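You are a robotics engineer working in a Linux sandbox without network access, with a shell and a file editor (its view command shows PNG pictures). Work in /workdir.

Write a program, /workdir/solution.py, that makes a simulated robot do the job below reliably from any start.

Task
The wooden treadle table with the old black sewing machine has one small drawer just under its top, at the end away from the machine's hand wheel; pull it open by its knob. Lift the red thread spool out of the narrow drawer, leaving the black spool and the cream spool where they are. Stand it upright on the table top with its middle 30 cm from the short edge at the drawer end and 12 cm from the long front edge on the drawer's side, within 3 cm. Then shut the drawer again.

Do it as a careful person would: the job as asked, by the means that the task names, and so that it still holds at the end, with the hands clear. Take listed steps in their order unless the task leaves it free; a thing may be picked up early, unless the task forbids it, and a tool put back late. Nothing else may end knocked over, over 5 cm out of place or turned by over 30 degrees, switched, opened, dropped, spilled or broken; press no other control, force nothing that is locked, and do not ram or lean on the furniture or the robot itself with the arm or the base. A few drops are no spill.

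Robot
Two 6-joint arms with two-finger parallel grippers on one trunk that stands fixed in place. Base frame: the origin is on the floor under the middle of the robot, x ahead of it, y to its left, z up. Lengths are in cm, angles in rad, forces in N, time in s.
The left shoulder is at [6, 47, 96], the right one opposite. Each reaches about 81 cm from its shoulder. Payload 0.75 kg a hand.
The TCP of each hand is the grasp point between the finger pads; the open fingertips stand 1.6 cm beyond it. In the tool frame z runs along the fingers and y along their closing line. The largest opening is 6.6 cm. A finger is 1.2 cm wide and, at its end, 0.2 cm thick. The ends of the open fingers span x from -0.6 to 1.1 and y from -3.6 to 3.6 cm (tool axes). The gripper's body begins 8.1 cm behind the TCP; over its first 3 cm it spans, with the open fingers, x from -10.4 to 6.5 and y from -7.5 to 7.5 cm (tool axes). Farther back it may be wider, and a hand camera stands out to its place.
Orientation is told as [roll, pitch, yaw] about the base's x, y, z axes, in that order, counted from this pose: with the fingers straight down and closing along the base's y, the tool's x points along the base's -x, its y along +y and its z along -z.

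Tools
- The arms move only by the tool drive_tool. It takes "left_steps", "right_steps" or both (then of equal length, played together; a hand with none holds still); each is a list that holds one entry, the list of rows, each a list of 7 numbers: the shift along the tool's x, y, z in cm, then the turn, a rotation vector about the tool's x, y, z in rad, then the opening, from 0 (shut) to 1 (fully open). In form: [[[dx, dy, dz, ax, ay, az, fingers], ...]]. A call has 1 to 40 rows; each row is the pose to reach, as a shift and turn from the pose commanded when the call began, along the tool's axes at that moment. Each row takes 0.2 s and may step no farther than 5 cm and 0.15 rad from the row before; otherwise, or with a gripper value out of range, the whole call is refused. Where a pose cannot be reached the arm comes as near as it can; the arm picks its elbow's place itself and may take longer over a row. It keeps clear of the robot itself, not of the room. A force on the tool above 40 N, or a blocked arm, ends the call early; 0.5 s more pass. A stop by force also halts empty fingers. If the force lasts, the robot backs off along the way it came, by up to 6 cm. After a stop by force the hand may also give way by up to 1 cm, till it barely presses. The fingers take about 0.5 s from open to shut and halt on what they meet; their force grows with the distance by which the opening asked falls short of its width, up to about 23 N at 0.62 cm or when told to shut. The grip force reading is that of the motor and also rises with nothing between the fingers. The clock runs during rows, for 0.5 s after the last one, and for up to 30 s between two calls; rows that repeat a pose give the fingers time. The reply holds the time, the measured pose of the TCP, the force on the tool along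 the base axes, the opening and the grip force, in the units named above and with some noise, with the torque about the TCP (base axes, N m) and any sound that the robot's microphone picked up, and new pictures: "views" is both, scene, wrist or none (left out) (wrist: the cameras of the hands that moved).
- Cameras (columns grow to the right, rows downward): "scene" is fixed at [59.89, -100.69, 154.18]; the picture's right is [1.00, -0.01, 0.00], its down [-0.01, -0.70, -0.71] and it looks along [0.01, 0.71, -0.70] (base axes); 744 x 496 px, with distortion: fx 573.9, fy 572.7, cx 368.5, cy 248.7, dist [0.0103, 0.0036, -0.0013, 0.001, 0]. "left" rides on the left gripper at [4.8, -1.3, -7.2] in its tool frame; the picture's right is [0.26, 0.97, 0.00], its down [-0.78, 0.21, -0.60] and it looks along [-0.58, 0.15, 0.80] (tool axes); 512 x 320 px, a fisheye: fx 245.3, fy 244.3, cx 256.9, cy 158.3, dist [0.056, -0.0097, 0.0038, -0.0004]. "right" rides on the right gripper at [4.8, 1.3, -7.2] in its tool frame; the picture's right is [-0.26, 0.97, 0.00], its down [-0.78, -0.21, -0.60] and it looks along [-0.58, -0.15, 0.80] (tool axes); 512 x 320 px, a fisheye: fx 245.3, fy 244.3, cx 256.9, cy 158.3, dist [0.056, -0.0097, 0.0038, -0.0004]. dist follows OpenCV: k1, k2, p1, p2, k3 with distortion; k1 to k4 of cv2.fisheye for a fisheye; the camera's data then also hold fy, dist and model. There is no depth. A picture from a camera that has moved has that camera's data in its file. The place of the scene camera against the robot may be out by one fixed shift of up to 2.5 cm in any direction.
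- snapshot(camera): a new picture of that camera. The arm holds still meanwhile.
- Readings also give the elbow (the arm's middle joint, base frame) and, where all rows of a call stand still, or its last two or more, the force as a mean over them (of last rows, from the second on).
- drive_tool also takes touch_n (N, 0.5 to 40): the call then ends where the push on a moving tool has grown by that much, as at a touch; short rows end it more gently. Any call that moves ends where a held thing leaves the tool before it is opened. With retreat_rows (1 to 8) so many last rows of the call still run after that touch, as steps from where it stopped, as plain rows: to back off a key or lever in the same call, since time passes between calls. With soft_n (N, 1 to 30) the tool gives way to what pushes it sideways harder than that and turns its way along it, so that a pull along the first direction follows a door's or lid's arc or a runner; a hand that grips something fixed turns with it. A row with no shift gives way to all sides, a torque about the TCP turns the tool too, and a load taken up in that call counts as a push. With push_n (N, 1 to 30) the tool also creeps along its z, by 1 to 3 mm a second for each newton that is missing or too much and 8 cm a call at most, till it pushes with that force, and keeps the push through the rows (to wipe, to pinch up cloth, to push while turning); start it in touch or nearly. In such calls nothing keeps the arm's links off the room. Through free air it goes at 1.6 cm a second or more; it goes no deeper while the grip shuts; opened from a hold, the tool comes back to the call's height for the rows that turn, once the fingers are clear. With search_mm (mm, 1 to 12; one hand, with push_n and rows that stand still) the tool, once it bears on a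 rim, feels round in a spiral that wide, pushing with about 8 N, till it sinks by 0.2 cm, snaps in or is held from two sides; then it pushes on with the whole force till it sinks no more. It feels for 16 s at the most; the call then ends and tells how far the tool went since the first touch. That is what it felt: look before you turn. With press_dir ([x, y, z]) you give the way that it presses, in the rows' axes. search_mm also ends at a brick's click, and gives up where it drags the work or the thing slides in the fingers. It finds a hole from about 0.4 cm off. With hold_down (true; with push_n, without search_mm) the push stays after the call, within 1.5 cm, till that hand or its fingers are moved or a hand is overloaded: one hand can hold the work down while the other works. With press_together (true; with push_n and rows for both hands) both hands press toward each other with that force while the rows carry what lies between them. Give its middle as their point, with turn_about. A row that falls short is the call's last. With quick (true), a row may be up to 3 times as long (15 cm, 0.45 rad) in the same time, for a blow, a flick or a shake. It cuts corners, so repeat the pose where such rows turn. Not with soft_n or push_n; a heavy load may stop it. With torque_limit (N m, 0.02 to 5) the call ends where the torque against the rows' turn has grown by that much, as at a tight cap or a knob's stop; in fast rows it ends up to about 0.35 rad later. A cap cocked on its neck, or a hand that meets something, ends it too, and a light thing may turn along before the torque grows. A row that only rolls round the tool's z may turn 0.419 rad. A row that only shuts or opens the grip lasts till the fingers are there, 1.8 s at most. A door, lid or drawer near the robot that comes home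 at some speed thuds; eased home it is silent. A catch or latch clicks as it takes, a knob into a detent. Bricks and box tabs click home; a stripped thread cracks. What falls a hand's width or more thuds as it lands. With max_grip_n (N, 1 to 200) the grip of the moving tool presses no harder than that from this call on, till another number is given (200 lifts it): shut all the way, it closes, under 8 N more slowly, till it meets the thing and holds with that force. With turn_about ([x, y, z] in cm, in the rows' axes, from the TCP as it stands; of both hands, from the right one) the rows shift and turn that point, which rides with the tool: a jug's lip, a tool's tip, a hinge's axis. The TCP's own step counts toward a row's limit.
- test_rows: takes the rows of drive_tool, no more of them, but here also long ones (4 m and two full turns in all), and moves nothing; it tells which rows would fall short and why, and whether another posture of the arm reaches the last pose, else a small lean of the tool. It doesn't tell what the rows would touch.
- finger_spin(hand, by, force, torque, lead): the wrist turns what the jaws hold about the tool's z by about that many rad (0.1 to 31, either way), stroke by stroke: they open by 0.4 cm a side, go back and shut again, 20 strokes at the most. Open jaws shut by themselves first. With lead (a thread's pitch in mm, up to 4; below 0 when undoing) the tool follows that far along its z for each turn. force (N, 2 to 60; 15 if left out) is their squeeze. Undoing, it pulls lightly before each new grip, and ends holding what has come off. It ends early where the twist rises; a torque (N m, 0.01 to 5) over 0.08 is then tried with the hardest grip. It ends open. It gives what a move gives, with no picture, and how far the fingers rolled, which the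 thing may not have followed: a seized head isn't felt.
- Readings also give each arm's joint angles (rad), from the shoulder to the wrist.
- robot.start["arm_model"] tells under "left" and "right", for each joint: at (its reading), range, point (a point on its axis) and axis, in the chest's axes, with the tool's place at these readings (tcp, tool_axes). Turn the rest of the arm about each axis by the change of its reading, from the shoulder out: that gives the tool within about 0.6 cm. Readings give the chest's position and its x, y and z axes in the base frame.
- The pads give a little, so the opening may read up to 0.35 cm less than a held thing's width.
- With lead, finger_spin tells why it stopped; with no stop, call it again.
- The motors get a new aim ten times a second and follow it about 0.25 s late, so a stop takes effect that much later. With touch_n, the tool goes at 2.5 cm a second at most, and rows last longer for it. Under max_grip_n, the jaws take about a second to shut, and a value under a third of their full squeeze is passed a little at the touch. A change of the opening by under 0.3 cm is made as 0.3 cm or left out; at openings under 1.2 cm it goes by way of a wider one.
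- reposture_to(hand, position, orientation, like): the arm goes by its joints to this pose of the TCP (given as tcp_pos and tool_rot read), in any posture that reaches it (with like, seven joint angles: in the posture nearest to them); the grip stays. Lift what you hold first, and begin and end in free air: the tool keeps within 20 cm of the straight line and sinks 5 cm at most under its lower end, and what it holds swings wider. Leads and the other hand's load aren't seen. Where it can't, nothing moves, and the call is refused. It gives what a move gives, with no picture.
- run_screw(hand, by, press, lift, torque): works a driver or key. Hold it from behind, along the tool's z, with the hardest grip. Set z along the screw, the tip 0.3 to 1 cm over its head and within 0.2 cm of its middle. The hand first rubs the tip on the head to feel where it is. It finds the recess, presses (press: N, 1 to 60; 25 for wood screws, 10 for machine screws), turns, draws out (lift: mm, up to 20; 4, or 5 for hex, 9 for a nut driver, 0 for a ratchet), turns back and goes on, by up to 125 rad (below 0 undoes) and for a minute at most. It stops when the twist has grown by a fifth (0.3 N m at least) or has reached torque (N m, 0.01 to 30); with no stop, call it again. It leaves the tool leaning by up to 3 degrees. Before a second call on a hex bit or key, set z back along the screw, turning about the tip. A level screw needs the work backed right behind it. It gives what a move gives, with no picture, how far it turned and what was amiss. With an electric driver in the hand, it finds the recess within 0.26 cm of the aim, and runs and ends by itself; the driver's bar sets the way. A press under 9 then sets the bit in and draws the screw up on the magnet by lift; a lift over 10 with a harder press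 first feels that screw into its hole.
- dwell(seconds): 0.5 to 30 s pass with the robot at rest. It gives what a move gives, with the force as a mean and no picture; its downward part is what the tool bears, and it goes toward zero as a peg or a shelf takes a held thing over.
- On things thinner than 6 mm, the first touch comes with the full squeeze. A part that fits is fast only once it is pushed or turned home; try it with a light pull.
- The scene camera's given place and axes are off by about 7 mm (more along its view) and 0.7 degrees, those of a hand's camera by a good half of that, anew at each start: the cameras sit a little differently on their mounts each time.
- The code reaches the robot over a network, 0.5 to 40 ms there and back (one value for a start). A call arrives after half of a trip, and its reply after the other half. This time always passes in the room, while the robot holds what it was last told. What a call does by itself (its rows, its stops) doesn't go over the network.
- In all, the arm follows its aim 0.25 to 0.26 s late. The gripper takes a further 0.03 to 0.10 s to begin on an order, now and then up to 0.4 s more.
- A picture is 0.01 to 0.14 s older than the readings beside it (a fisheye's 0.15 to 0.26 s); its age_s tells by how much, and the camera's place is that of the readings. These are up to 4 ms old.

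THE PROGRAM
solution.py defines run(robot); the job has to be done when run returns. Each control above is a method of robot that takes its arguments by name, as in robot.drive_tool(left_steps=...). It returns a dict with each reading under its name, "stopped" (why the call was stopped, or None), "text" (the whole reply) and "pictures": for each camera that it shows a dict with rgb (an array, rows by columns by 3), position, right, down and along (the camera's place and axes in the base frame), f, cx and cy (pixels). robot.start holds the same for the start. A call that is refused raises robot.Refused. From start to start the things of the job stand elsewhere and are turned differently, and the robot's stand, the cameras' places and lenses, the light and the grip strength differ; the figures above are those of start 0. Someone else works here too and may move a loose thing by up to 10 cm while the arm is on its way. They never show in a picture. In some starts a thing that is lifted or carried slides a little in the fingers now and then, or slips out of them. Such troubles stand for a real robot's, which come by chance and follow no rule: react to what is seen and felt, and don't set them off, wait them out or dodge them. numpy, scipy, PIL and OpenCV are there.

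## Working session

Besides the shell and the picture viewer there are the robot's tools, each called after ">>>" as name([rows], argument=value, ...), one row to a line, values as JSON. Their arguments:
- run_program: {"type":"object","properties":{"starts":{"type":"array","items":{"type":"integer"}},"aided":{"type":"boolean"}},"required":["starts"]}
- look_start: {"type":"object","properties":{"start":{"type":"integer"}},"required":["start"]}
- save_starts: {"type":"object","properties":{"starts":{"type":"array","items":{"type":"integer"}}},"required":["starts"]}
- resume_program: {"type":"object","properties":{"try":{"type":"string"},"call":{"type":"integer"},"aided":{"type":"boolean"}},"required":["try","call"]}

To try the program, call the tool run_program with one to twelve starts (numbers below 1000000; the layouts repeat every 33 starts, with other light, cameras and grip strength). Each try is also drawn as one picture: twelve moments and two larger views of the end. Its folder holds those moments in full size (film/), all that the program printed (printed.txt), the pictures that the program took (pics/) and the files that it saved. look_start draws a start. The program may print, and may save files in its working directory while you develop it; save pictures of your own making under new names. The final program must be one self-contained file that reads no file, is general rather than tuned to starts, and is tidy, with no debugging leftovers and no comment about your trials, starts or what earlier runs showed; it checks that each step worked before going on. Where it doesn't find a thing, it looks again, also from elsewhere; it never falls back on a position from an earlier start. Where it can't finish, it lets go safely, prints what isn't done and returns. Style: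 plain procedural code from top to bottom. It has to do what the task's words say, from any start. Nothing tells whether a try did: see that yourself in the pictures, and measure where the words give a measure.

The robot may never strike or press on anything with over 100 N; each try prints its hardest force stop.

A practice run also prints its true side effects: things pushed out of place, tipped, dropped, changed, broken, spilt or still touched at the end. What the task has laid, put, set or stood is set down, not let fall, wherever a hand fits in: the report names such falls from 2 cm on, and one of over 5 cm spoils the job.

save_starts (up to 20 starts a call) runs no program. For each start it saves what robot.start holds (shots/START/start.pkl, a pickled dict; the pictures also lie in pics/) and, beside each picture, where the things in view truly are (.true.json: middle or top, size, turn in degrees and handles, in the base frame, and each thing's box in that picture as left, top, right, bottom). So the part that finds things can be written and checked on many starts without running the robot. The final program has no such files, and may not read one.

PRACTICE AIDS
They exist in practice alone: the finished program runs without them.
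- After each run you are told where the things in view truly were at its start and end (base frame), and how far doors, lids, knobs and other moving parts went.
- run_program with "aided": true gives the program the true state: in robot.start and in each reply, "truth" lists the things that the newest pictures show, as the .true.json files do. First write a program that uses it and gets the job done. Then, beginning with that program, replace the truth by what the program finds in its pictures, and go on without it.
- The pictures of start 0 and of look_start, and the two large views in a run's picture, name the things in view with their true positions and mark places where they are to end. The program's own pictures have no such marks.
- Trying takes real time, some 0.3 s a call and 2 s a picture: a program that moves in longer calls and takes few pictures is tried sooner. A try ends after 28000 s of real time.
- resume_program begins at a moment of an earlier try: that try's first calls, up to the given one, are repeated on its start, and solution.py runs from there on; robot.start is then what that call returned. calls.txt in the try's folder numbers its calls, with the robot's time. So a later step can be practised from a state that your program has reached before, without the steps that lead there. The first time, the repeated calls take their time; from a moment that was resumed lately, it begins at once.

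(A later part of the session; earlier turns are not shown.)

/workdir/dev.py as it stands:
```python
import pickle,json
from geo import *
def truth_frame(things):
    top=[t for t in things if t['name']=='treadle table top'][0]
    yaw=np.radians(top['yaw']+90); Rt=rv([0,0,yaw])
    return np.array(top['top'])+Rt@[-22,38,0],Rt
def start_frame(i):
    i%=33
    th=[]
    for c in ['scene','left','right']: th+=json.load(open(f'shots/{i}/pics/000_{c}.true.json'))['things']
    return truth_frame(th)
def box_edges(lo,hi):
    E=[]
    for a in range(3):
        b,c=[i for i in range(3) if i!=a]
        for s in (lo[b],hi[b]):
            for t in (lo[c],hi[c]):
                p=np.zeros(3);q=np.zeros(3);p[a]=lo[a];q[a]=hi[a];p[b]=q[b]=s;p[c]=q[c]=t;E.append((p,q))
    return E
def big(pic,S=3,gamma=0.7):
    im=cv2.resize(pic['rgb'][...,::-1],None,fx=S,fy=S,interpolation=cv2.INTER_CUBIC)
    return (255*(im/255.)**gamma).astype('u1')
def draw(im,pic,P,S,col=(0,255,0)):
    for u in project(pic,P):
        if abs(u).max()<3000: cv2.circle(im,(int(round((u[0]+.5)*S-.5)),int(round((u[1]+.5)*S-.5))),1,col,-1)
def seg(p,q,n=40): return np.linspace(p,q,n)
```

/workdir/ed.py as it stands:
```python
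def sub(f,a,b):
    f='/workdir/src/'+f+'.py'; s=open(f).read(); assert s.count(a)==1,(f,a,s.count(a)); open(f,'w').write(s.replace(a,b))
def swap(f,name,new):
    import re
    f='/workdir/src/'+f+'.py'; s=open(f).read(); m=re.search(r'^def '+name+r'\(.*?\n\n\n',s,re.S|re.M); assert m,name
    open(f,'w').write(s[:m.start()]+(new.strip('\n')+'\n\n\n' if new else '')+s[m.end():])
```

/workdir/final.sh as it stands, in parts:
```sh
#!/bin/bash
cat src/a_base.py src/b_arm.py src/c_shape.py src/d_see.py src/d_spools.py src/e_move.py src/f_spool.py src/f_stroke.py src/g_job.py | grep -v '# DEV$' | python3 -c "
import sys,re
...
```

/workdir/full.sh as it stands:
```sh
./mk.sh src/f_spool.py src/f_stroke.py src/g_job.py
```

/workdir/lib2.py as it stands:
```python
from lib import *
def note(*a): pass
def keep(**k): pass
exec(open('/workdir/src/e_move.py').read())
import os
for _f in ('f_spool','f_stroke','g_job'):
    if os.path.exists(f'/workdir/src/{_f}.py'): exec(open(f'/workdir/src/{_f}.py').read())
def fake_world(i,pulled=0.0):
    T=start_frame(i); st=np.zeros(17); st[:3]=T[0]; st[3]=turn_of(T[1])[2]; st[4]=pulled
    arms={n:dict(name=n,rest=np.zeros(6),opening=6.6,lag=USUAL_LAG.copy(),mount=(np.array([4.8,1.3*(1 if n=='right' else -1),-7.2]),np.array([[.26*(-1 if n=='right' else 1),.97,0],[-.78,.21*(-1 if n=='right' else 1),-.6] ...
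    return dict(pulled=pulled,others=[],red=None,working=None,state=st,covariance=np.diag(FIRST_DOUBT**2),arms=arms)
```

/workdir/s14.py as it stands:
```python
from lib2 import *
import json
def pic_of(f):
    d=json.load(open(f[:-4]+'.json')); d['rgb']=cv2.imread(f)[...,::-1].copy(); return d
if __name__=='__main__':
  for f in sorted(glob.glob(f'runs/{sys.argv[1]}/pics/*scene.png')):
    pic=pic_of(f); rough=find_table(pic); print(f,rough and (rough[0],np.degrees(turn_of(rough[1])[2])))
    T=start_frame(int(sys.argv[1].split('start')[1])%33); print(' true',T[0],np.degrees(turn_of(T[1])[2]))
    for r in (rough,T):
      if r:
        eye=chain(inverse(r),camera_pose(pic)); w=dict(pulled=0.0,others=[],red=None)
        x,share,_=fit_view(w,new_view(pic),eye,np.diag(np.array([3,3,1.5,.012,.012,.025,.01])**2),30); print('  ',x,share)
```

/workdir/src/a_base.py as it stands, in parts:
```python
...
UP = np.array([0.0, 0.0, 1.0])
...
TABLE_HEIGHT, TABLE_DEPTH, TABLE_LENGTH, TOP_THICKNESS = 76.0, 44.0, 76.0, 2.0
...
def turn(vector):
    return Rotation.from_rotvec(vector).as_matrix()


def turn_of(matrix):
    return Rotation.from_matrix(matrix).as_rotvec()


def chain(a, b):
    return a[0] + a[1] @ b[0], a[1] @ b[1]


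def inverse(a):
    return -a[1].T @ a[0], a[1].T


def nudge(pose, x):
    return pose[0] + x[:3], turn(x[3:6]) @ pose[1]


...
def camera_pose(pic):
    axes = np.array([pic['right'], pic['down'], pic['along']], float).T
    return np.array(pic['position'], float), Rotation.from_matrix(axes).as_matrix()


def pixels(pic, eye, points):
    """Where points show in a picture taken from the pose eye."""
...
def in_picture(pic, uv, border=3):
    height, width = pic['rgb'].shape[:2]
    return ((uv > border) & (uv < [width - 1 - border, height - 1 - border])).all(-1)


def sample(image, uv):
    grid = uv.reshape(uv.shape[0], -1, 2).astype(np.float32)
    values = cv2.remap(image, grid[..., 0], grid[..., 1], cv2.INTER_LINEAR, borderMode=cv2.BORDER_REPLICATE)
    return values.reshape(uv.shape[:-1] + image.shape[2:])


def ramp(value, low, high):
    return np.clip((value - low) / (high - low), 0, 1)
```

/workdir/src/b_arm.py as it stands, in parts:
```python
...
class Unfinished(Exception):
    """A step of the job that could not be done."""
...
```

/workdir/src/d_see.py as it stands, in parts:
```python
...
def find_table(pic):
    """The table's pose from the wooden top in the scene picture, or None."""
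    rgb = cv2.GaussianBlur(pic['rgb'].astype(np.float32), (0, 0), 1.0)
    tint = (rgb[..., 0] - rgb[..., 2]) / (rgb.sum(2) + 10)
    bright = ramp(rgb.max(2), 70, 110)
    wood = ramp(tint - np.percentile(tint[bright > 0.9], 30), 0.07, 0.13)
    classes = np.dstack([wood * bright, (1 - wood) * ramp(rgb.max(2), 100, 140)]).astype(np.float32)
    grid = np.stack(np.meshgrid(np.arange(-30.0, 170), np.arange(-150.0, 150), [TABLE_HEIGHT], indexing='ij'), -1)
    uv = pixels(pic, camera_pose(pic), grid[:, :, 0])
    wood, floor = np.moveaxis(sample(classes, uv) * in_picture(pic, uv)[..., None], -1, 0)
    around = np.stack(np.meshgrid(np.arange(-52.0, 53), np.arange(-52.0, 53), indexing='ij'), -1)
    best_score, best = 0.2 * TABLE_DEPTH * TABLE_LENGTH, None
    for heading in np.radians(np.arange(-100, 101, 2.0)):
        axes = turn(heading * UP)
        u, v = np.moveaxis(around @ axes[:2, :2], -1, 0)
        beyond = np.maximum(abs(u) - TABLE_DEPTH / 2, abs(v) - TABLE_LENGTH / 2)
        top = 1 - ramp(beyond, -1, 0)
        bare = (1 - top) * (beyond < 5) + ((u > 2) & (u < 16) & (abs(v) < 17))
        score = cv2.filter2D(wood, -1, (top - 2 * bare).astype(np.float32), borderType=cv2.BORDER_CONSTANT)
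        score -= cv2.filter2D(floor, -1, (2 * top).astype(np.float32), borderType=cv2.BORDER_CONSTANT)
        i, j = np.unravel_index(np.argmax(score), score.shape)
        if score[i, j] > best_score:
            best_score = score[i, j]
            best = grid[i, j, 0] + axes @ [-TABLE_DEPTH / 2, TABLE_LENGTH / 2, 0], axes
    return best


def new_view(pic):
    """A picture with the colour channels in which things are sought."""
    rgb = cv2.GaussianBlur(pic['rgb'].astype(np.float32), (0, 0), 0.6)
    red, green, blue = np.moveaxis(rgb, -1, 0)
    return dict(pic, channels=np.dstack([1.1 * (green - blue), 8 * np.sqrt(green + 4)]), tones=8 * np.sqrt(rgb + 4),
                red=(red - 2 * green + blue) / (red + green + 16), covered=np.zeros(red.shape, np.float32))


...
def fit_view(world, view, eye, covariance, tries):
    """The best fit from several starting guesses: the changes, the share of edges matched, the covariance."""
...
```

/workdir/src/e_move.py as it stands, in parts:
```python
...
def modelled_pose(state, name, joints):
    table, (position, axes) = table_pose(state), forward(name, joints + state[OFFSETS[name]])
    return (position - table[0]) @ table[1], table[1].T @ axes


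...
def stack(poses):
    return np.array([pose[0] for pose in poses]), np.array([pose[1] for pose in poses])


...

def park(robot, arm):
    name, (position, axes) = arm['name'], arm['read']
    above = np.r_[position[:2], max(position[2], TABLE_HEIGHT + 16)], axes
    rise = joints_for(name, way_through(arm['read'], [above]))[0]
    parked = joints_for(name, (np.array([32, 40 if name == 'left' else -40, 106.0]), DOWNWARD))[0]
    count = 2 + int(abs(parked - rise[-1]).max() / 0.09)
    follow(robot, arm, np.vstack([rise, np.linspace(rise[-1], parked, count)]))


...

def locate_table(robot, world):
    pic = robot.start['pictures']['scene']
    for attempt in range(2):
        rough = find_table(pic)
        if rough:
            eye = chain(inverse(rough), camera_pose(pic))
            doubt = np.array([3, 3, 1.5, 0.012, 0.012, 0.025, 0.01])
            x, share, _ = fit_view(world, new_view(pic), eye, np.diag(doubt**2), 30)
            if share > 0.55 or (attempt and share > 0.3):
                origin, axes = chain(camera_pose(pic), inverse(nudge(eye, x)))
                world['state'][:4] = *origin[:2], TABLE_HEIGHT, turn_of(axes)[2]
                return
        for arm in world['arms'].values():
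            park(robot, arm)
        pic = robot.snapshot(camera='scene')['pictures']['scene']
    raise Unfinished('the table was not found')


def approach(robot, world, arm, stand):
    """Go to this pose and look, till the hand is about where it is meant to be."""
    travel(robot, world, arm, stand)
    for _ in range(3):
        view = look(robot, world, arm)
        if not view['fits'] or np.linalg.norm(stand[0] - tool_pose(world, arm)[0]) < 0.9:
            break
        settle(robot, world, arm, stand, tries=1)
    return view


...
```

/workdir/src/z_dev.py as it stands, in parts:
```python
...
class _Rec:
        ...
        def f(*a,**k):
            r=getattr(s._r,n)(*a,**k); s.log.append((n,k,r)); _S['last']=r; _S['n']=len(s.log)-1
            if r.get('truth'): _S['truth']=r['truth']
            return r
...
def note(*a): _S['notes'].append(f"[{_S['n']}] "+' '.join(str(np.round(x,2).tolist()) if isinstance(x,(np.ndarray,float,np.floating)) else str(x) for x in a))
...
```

View /workdir/z.png

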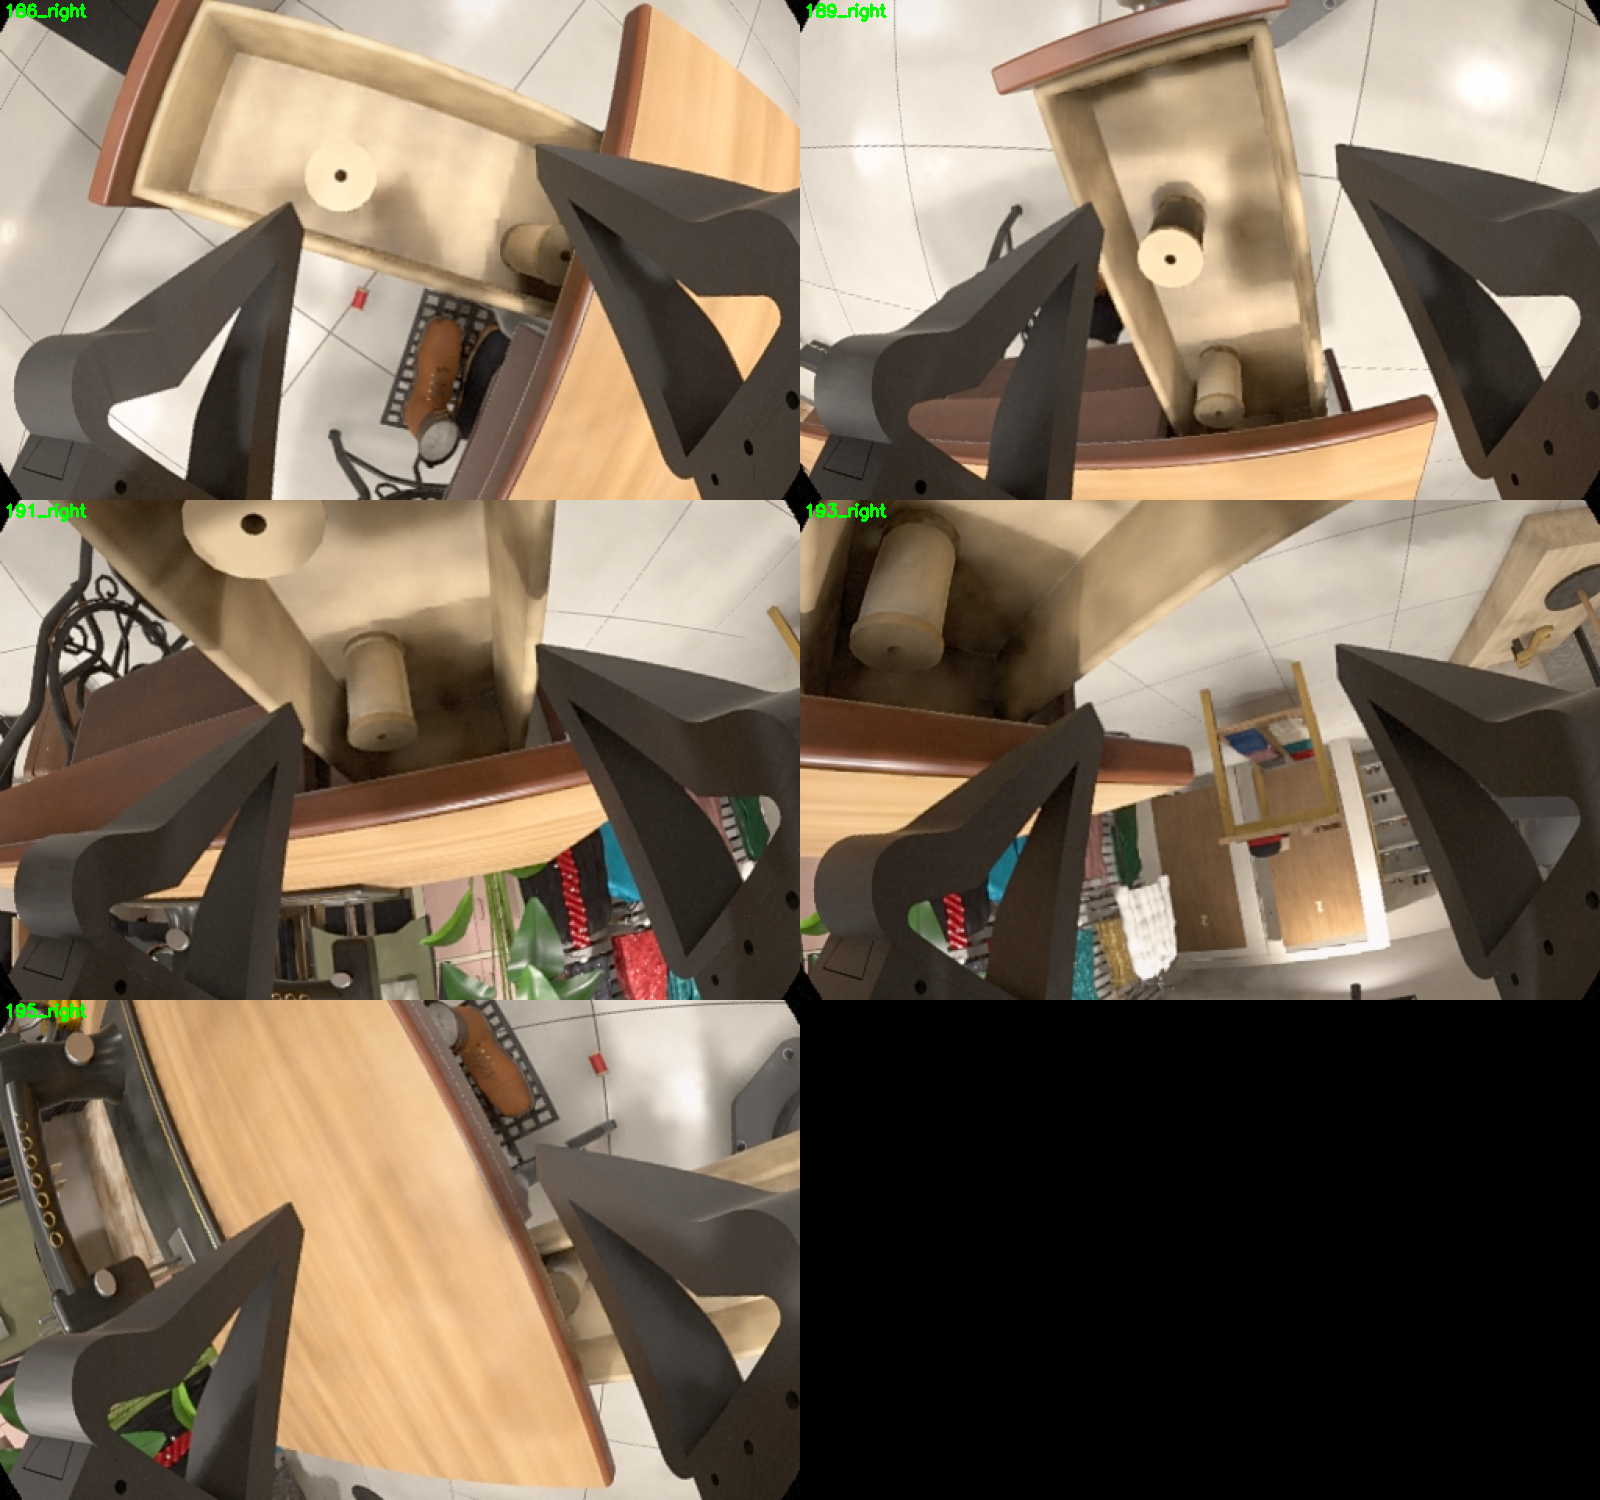

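>>> save_starts(starts=[200,201,202,203,204,205,206,207,208,209,210,211,212,213,214,215,216,217,218,219])

```text
shots/200: start.pkl, pics/000_scene.true.json, pics/000_right.true.json, pics/000_left.true.json
shots/201: start.pkl, pics/000_scene.true.json, pics/000_right.true.json, pics/000_left.true.json
shots/202: start.pkl, pics/000_scene.true.json, pics/000_right.true.json, pics/000_left.true.json
shots/203: start.pkl, pics/000_scene.true.json, pics/000_right.true.json, pics/000_left.true.json
shots/204: start.pkl, pics/000_scene.true.json, pics/000_right.true.json, pics/000_left.true.json
shots/205: start.pkl, pics/000_scene.true.json, pics/000_right.true.json, pics/000_left.true.json
shots/206: start.pkl, pics/000_scene.true.json, pics/000_right.true.json, pics/000_left.true.json
shots/207: start.pkl, pics/000_scene.true.json, pics/000_right.true.json, pics/000_left.true.json
shots/208: start.pkl, pics/000_scene.true.json, pics/000_right.true.json, pics/000_left.true.json
shots/209: start.pkl, pics/000_scene.true.json, pics/000_right.true.json, pics/000_left.true.json
shots/210: start.pkl, pics/000_scene.true.json, pics/000_right.true.json, pics/000_left.true.json
shots/211: start.pkl, pics/000_scene.true.json, pics/000_right.true.json, pics/000_left.true.json
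shots/212: start.pkl, pics/000_scene.true.json, pics/000_right.true.json, pics/000_left.true.json
shots/213: start.pkl, pics/000_scene.true.json, pics/000_right.true.json, pics/000_left.true.json
shots/214: start.pkl, pics/000_scene.true.json, pics/000_right.true.json, pics/000_left.true.json
shots/215: start.pkl, pics/000_scene.true.json, pics/000_right.true.json, pics/000_left.true.json
shots/216: start.pkl, pics/000_scene.true.json, pics/000_right.true.json, pics/000_left.true.json
shots/217: start.pkl, pics/000_scene.true.json, pics/000_right.true.json, pics/000_left.true.json
shots/218: start.pkl, pics/000_scene.true.json, pics/000_right.true.json, pics/000_left.true.json
shots/219: start.pkl, pics/000_scene.true.json, pics/000_right.true.json, pics/000_left.true.json
```

>>> save_starts(starts=[220,221,222,223,224,225,226,227,228,229,230,231,232,233,234,235,236,237,238,239])

```text
shots/220: start.pkl, pics/000_scene.true.json, pics/000_right.true.json, pics/000_left.true.json
shots/221: start.pkl, pics/000_scene.true.json, pics/000_right.true.json, pics/000_left.true.json
shots/222: start.pkl, pics/000_scene.true.json, pics/000_right.true.json, pics/000_left.true.json
shots/223: start.pkl, pics/000_scene.true.json, pics/000_right.true.json, pics/000_left.true.json
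shots/224: start.pkl, pics/000_scene.true.json, pics/000_right.true.json, pics/000_left.true.json
shots/225: start.pkl, pics/000_scene.true.json, pics/000_right.true.json, pics/000_left.true.json
shots/226: start.pkl, pics/000_scene.true.json, pics/000_right.true.json, pics/000_left.true.json
shots/227: start.pkl, pics/000_scene.true.json, pics/000_right.true.json, pics/000_left.true.json
shots/228: start.pkl, pics/000_scene.true.json, pics/000_right.true.json, pics/000_left.true.json
shots/229: start.pkl, pics/000_scene.true.json, pics/000_right.true.json, pics/000_left.true.json
shots/230: start.pkl, pics/000_scene.true.json, pics/000_right.true.json, pics/000_left.true.json
shots/231: start.pkl, pics/000_scene.true.json, pics/000_right.true.json, pics/000_left.true.json
shots/232: start.pkl, pics/000_scene.true.json, pics/000_right.true.json, pics/000_left.true.json
shots/233: start.pkl, pics/000_scene.true.json, pics/000_right.true.json, pics/000_left.true.json
shots/234: start.pkl, pics/000_scene.true.json, pics/000_right.true.json, pics/000_left.true.json
shots/235: start.pkl, pics/000_scene.true.json, pics/000_right.true.json, pics/000_left.true.json
shots/236: start.pkl, pics/000_scene.true.json, pics/000_right.true.json, pics/000_left.true.json
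shots/237: start.pkl, pics/000_scene.true.json, pics/000_right.true.json, pics/000_left.true.json
shots/238: start.pkl, pics/000_scene.true.json, pics/000_right.true.json, pics/000_left.true.json
shots/239: start.pkl, pics/000_scene.true.json, pics/000_right.true.json, pics/000_left.true.json
```

>>> save_starts(starts=[240,241,242,243,244,245,246,247,248,249,250,251,252,253,254,255,256,257,258,259])

```text
shots/240: start.pkl, pics/000_scene.true.json, pics/000_right.true.json, pics/000_left.true.json
shots/241: start.pkl, pics/000_scene.true.json, pics/000_right.true.json, pics/000_left.true.json
shots/242: start.pkl, pics/000_scene.true.json, pics/000_right.true.json, pics/000_left.true.json
shots/243: start.pkl, pics/000_scene.true.json, pics/000_right.true.json, pics/000_left.true.json
shots/244: start.pkl, pics/000_scene.true.json, pics/000_right.true.json, pics/000_left.true.json
shots/245: start.pkl, pics/000_scene.true.json, pics/000_right.true.json, pics/000_left.true.json
shots/246: start.pkl, pics/000_scene.true.json, pics/000_right.true.json, pics/000_left.true.json
shots/247: start.pkl, pics/000_scene.true.json, pics/000_right.true.json, pics/000_left.true.json
shots/248: start.pkl, pics/000_scene.true.json, pics/000_right.true.json, pics/000_left.true.json
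shots/249: start.pkl, pics/000_scene.true.json, pics/000_right.true.json, pics/000_left.true.json
shots/250: start.pkl, pics/000_scene.true.json, pics/000_right.true.json, pics/000_left.true.json
shots/251: start.pkl, pics/000_scene.true.json, pics/000_right.true.json, pics/000_left.true.json
shots/252: start.pkl, pics/000_scene.true.json, pics/000_right.true.json, pics/000_left.true.json
shots/253: start.pkl, pics/000_scene.true.json, pics/000_right.true.json, pics/000_left.true.json
shots/254: start.pkl, pics/000_scene.true.json, pics/000_right.true.json, pics/000_left.true.json
shots/255: start.pkl, pics/000_scene.true.json, pics/000_right.true.json, pics/000_left.true.json
shots/256: start.pkl, pics/000_scene.true.json, pics/000_right.true.json, pics/000_left.true.json
shots/257: start.pkl, pics/000_scene.true.json, pics/000_right.true.json, pics/000_left.true.json
shots/258: start.pkl, pics/000_scene.true.json, pics/000_right.true.json, pics/000_left.true.json
shots/259: start.pkl, pics/000_scene.true.json, pics/000_right.true.json, pics/000_left.true.json
```

>>> save_starts(starts=[260,261,262,263,264,265,266,267,268,269,270,271,272,273,274,275,276,277,278,110])

```text
shots/260: start.pkl, pics/000_scene.true.json, pics/000_right.true.json, pics/000_left.true.json
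shots/261: start.pkl, pics/000_scene.true.json, pics/000_right.true.json, pics/000_left.true.json
shots/262: start.pkl, pics/000_scene.true.json, pics/000_right.true.json, pics/000_left.true.json
shots/263: start.pkl, pics/000_scene.true.json, pics/000_right.true.json, pics/000_left.true.json
shots/264: start.pkl, pics/000_scene.true.json, pics/000_right.true.json, pics/000_left.true.json
shots/265: start.pkl, pics/000_scene.true.json, pics/000_right.true.json, pics/000_left.true.json
shots/266: start.pkl, pics/000_scene.true.json, pics/000_right.true.json, pics/000_left.true.json
shots/267: start.pkl, pics/000_scene.true.json, pics/000_right.true.json, pics/000_left.true.json
shots/268: start.pkl, pics/000_scene.true.json, pics/000_right.true.json, pics/000_left.true.json
shots/269: start.pkl, pics/000_scene.true.json, pics/000_right.true.json, pics/000_left.true.json
shots/270: start.pkl, pics/000_scene.true.json, pics/000_right.true.json, pics/000_left.true.json
shots/271: start.pkl, pics/000_scene.true.json, pics/000_right.true.json, pics/000_left.true.json
shots/272: start.pkl, pics/000_scene.true.json, pics/000_right.true.json, pics/000_left.true.json
shots/273: start.pkl, pics/000_scene.true.json, pics/000_right.true.json, pics/000_left.true.json
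shots/274: start.pkl, pics/000_scene.true.json, pics/000_right.true.json, pics/000_left.true.json
shots/275: start.pkl, pics/000_scene.true.json, pics/000_right.true.json, pics/000_left.true.json
shots/276: start.pkl, pics/000_scene.true.json, pics/000_right.true.json, pics/000_left.true.json
shots/277: start.pkl, pics/000_scene.true.json, pics/000_right.true.json, pics/000_left.true.json
shots/278: start.pkl, pics/000_scene.true.json, pics/000_right.true.json, pics/000_left.true.json
shots/110: start.pkl, pics/000_scene.true.json, pics/000_right.true.json, pics/000_left.true.json
```

```bash
cd /workdir && grep -n "def start_frame" -A8 dev.py; ls shots | wc -l; ls shots/200 shots/200/pics
```

```text
7:def start_frame(i):
8-    i%=33
9-    th=[]
10-    for c in ['scene','left','right']: th+=json.load(open(f'shots/{i}/pics/000_{c}.true.json'))['things']
11-    return truth_frame(th)
12-def box_edges(lo,hi):
13-    E=[]
14-    for a in range(3):
15-        b,c=[i for i in range(3) if i!=a]
113
shots/200:
pics
start.pkl

shots/200/pics:
000_left.json
000_left.png
000_left.true.json
000_right.json
000_right.png
000_right.true.json
000_scene.json
000_scene.png
000_scene.true.json
```

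```bash
cd /workdir && cat > s15.py <<'E'
from lib2 import *
from s14 import pic_of
from multiprocessing import Pool
def one(f):
    i=int(f.split('/')[1]) if f.startswith('shots') else int(f.split('start')[1].split('/')[0])
    pic=pic_of(f); rough=find_table(pic); T=start_frame(i)
    if not rough: return f,0,99,99,pic['position']
    eye=chain(inverse(rough),camera_pose(pic)); w=dict(pulled=0.0,others=[],red=None)
    x,share,_=fit_view(w,new_view(pic),eye,np.diag(np.array([3,3,1.5,.012,.012,.025,.01])**2),30)
    o,a=chain(camera_pose(pic),inverse(nudge(eye,x)))
    return f,share,np.linalg.norm((o-T[0])[:2]),np.degrees(turn_of(a@T[1].T)[2]),pic['position']
if __name__=='__main__':
    fs=sorted(glob.glob('shots/*/pics/000_scene.png'))+['runs/046_start110/pics/006_scene.png']
    R=Pool(2).map(one,fs); R.sort(key=lambda r:r[1])
    for r in R:
        if r[1]<0.7 or r[2]>3 or abs(r[3])>1.5: print(r[0],'%.2f %.1f %.1f'%r[1:4],r[4])
    print(len(R)); ims=[cv2.putText(cv2.resize(cv2.imread(r[0]),(400,267),interpolation=cv2.INTER_AREA),r[0][:12],(4,16),0,.6,(0,255,0),2) for r in R[:12]]
    cv2.imwrite('z.png',np.vstack([np.hstack(ims[i:i+4]) for i in (0,4,8)]))
E
time python3 s15.py
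```

```text
shots/247/pics/000_scene.png 0.00 99.0 99.0 [80.35, -78.45, 171.21]
runs/046_start110/pics/006_scene.png 0.00 99.0 99.0 [-8.31, -59.9, 173.22]
shots/110/pics/000_scene.png 0.45 0.3 0.0 [-8.31, -59.9, 173.22]
shots/224/pics/000_scene.png 0.53 1.3 -0.3 [33.91, 63.27, 155.91]
shots/255/pics/000_scene.png 0.59 1.4 -0.7 [-5.02, 39.11, 161.23]
shots/252/pics/000_scene.png 0.60 1.3 -0.6 [-1.81, 44.38, 154.74]
shots/271/pics/000_scene.png 0.60 2.2 0.4 [3.52, 42.84, 165.74]
shots/7/pics/000_scene.png 0.62 0.3 0.9 [-14.26, 58.38, 191.65]
shots/221/pics/000_scene.png 0.62 1.7 0.5 [-3.05, 46.94, 159.41]
shots/269/pics/000_scene.png 0.63 1.4 -0.2 [4.6, 38.93, 165.6]
shots/263/pics/000_scene.png 0.63 3.0 0.5 [6.56, 38.26, 167.27]
shots/228/pics/000_scene.png 0.64 1.3 0.3 [42.5, 68.14, 151.14]
shots/201/pics/000_scene.png 0.65 0.8 -0.1 [7.97, 41.7, 165.63]
shots/216/pics/000_scene.png 0.66 1.7 0.8 [-15.53, 48.94, 150.02]
shots/257/pics/000_scene.png 0.66 1.5 0.3 [-0.29, 46.26, 160.6]
shots/272/pics/000_scene.png 0.66 1.8 0.3 [35.35, 61.37, 158.99]
shots/29/pics/000_scene.png 0.66 2.3 0.2 [43.35, 101.04, 171.35]
shots/278/pics/000_scene.png 0.67 1.8 0.7 [43.71, 69.38, 149.66]
shots/266/pics/000_scene.png 0.67 0.4 -0.3 [-13.39, 46.62, 147.79]
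shots/243/pics/000_scene.png 0.67 1.7 0.1 [30.62, -132.94, 226.19]
shots/254/pics/000_scene.png 0.68 2.8 0.4 [42.77, 59.11, 161.86]
shots/24/pics/000_scene.png 0.68 2.4 -0.4 [7.45, 35.57, 171.1]
shots/249/pics/000_scene.png 0.68 1.0 0.4 [-23.15, 51.46, 136.72]
shots/246/pics/000_scene.png 0.70 1.8 -0.1 [54.5, 89.6, 172.11]
shots/26/pics/000_scene.png 0.71 3.5 -0.4 [-3.26, 52.99, 200.51]
shots/4/pics/000_scene.png 0.77 3.1 -0.6 [30.85, 76.24, 137.69]
shots/276/pics/000_scene.png 0.78 3.5 0.2 [12.92, -92.81, 151.57]
shots/267/pics/000_scene.png 0.83 5.3 -0.5 [-4.4, -129.71, 218.43]
shots/2/pics/000_scene.png 0.85 3.1 -0.4 [72.75, 109.6, 155.59]
shots/8/pics/000_scene.png 0.87 4.1 0.7 [68.78, 87.57, 178.77]
shots/11/pics/000_scene.png 0.94 3.7 0.5 [60.88, 45.33, 166.69]
shots/214/pics/000_scene.png 0.95 4.0 0.5 [24.55, -136.59, 158.77]
shots/3/pics/000_scene.png 0.96 4.1 -0.2 [58.85, -85.23, 170.02]
shots/28/pics/000_scene.png 0.98 3.0 0.3 [52.94, -98.18, 157.48]
shots/31/pics/000_scene.png 0.98 4.3 -0.9 [57.85, -157.38, 197.22]
shots/245/pics/000_scene.png 0.99 4.1 -0.9 [-25.96, -114.95, 160.51]
shots/250/pics/000_scene.png 1.00 3.4 0.2 [67.23, -120.7, 183.82]
shots/258/pics/000_scene.png 1.00 3.7 0.8 [82.81, -126.72, 173.07]
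114
real	0m53.081s
user	1m35.862s
sys	0m1.251s
```

View /workdir/z.png

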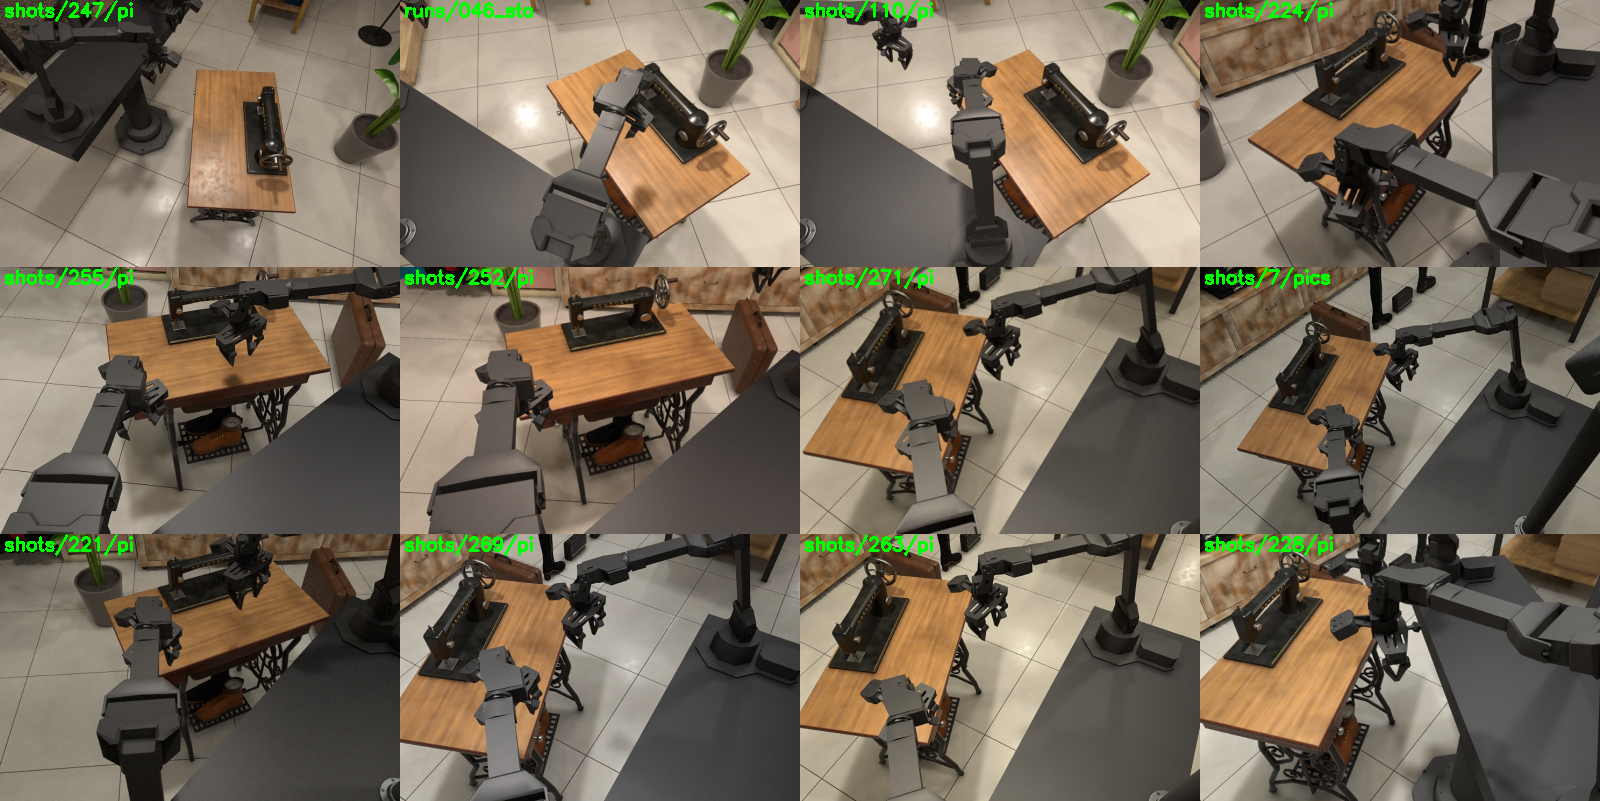

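```bash
cd /workdir && cat > s16.py <<'E'
from lib2 import *
from s14 import pic_of
from multiprocessing import Pool
def ft(pic,W):
    rgb = cv2.GaussianBlur(pic['rgb'].astype(np.float32), (0, 0), 1.0)
    tint = (rgb[..., 0] - rgb[..., 2]) / (rgb.sum(2) + 10)
    bright = ramp(rgb.max(2), 70, 110)
    wood = ramp(tint - np.percentile(tint[bright > 0.9], 30), 0.07, 0.13)
    classes = np.dstack([wood * bright, (1 - wood) * ramp(rgb.max(2), 100, 140)]).astype(np.float32)
    grid = np.stack(np.meshgrid(np.arange(-30.0, 170), np.arange(-150.0, 150), [TABLE_HEIGHT], indexing='ij'), -1)
    uv = pixels(pic, camera_pose(pic), grid[:, :, 0])
    wood, floor = np.moveaxis(sample(classes, uv) * in_picture(pic, uv)[..., None], -1, 0)
    around = np.stack(np.meshgrid(np.arange(-52.0, 53), np.arange(-52.0, 53), indexing='ij'), -1)
    best=[(-1e9,None)]*len(W)
    for heading in np.radians(np.arange(-100, 101, 2.0)):
        axes = turn(heading * UP)
        u, v = np.moveaxis(around @ axes[:2, :2], -1, 0)
        beyond = np.maximum(abs(u) - TABLE_DEPTH / 2, abs(v) - TABLE_LENGTH / 2)
        top = 1 - ramp(beyond, -1, 0)
        bare = (1 - top) * (beyond < 5) + ((u > 2) & (u < 16) & (abs(v) < 17))
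        a = cv2.filter2D(wood, -1, (top - 2 * bare).astype(np.float32), borderType=cv2.BORDER_CONSTANT)
        b = cv2.filter2D(floor, -1, (top).astype(np.float32), borderType=cv2.BORDER_CONSTANT)
        for k,w in enumerate(W):
            score=a-w*b; i, j = np.unravel_index(np.argmax(score), score.shape)
            if score[i, j] > best[k][0]: best[k]=score[i,j],(grid[i, j, 0] + axes @ [-TABLE_DEPTH / 2, TABLE_LENGTH / 2, 0], axes)
    return best
W=(2,1,0.5,0)
def one(f):
    i=int(f.split('/')[1]) if f.startswith('shots') else int(f.split('start')[1].split('/')[0])
    pic=pic_of(f); T=start_frame(i)
    return f,[(s/44/76,np.linalg.norm((r[0]-T[0])[:2]),abs(np.degrees(turn_of(r[1]@T[1].T)[2]))) for s,r in ft(pic,W)]
if __name__=='__main__':
    fs=sorted(glob.glob('shots/*/pics/000_scene.png'))+['runs/046_start110/pics/006_scene.png']
    R=Pool(2).map(one,fs)
    for f,r in R:
        r=np.array(r)
        if r[:,1].max()>6 or r[:,2].max()>4 or r[0,0]<0.3: print(f[:22],r.round(2).tolist())
E
time python3 s16.py
```

```text
shots/214/pics/000_sce [[0.59, 6.67, 0.0], [0.59, 6.67, 0.0], [0.59, 6.67, 0.0], [0.59, 6.67, 0.0]]
shots/247/pics/000_sce [[0.19, 0.71, 0.0], [0.36, 0.71, 0.0], [0.44, 0.71, 0.0], [0.52, 0.71, 0.0]]
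runs/046_start110/pics [[0.17, 0.19, 1.0], [0.34, 1.69, 1.0], [0.42, 1.69, 1.0], [0.5, 1.69, 1.0]]
real	0m44.112s
user	1m22.137s
sys	0m0.548s
```

```bash
cd /workdir && cat > p12.py <<'E'
from ed import sub
sub('d_see','''"""The table's pose from the wooden top in the scene picture, or None."""''','''"""The table's likeliest pose, from the wooden top in the scene picture."""''')
sub('d_see',"best_score, best = 0.2 * TABLE_DEPTH * TABLE_LENGTH, None","best_score, best = -np.inf, None")
sub('d_see',"(2 * top).astype(np.float32)","top.astype(np.float32)")
s=open('src/e_move.py').read()
a=s.index('def locate_table'); b=s.index('def approach')
s=s[:a]+'''def locate_table(robot, world):
    """Find the table in the scene picture; while too little of it shows, move the arms and look again."""
    def fitted(pic):
        eye = chain(inverse(find_table(pic)), camera_pose(pic))
        doubt = np.array([3, 3, 1.5, 0.012, 0.012, 0.025, 0.01])
        x, share, _ = fit_view(world, new_view(pic), eye, np.diag(doubt**2), 30)
        note('table', share)  # DEV
        return share, chain(camera_pose(pic), inverse(nudge(eye, x)))

    fits = [fitted(robot.start['pictures']['scene'])]
    for outward in (40, 22):
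        if fits[-1][0] < 0.55:
            for arm in world['arms'].values():
                park(robot, arm, outward)
            fits.append(fitted(robot.snapshot(camera='scene')['pictures']['scene']))
    share, (origin, axes) = max(fits, key=lambda fit: fit[0])
    if share < 0.3:
        raise Unfinished('the table was not found')
    world['state'][:4] = *origin[:2], TABLE_HEIGHT, turn_of(axes)[2]


'''+s[b:]
open('src/e_move.py','w').write(s)
sub('e_move','def park(robot, arm):','def park(robot, arm, outward=40):')
sub('e_move',"np.array([32, 40 if name == 'left' else -40, 106.0])","np.array([32, outward if name == 'left' else -outward, 106.0])")
E
PYTHONPATH=. python3 p12.py; python3 s15.py | head -5; ./full.sh; grep -c . runs/046_start107/calls.txt; ls runs/046_start107/pics/*.png | sed 's/.*\///; s/.png//; s/_right/r/; s/_left/l/' | tr '\n' ' ' | cut -c1-700
```

```text
shots/110/pics/000_scene.png 0.45 0.3 0.0 [-8.31, -59.9, 173.22]
shots/224/pics/000_scene.png 0.53 1.3 -0.3 [33.91, 63.27, 155.91]
shots/255/pics/000_scene.png 0.59 1.4 -0.7 [-5.02, 39.11, 161.23]
shots/252/pics/000_scene.png 0.60 1.3 -0.6 [-1.81, 44.38, 154.74]
shots/271/pics/000_scene.png 0.60 2.2 0.4 [3.52, 42.84, 165.74]
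762
000l 000r 000_scene 006l 009l 012l 014l 031l 035l 056l 059l 061l 064l 067l 071l 073l 076l 090l 092l 095l 097l 101l 103l 105l 120l 122l 124l 127l 131l 133l 150l 152l 154l 156l 160l 162l 183l 185l 187l 189l 193l 195l 214l 216l 218l 220l 223l 225l 227l 229l 233l 235l 254l 256l 258l 260l 263l 265l 267l 269l 273l 275l 295l 297l 299l 302l 305l 307l 325l 327l 330l 332l 335l 337l 356l 358l 360l 362l 366l 368l 386l 388l 390l 392l 396l 398l 403l 405l 407l 409l 413l 415l 417l 435l 437l 439l 441l 445l 447l 465l 467l 469l 471l 474l 476l 478l 480l 483l 485l 503l 505l 507l 509l 512l 514l 533l 535l 537l 539l 542l 544l 563l 565l 567l 569l 572l 574l 593l 595l 597l 599l 602l 604l 623l 625l 627l 629l 632l 634l 
```

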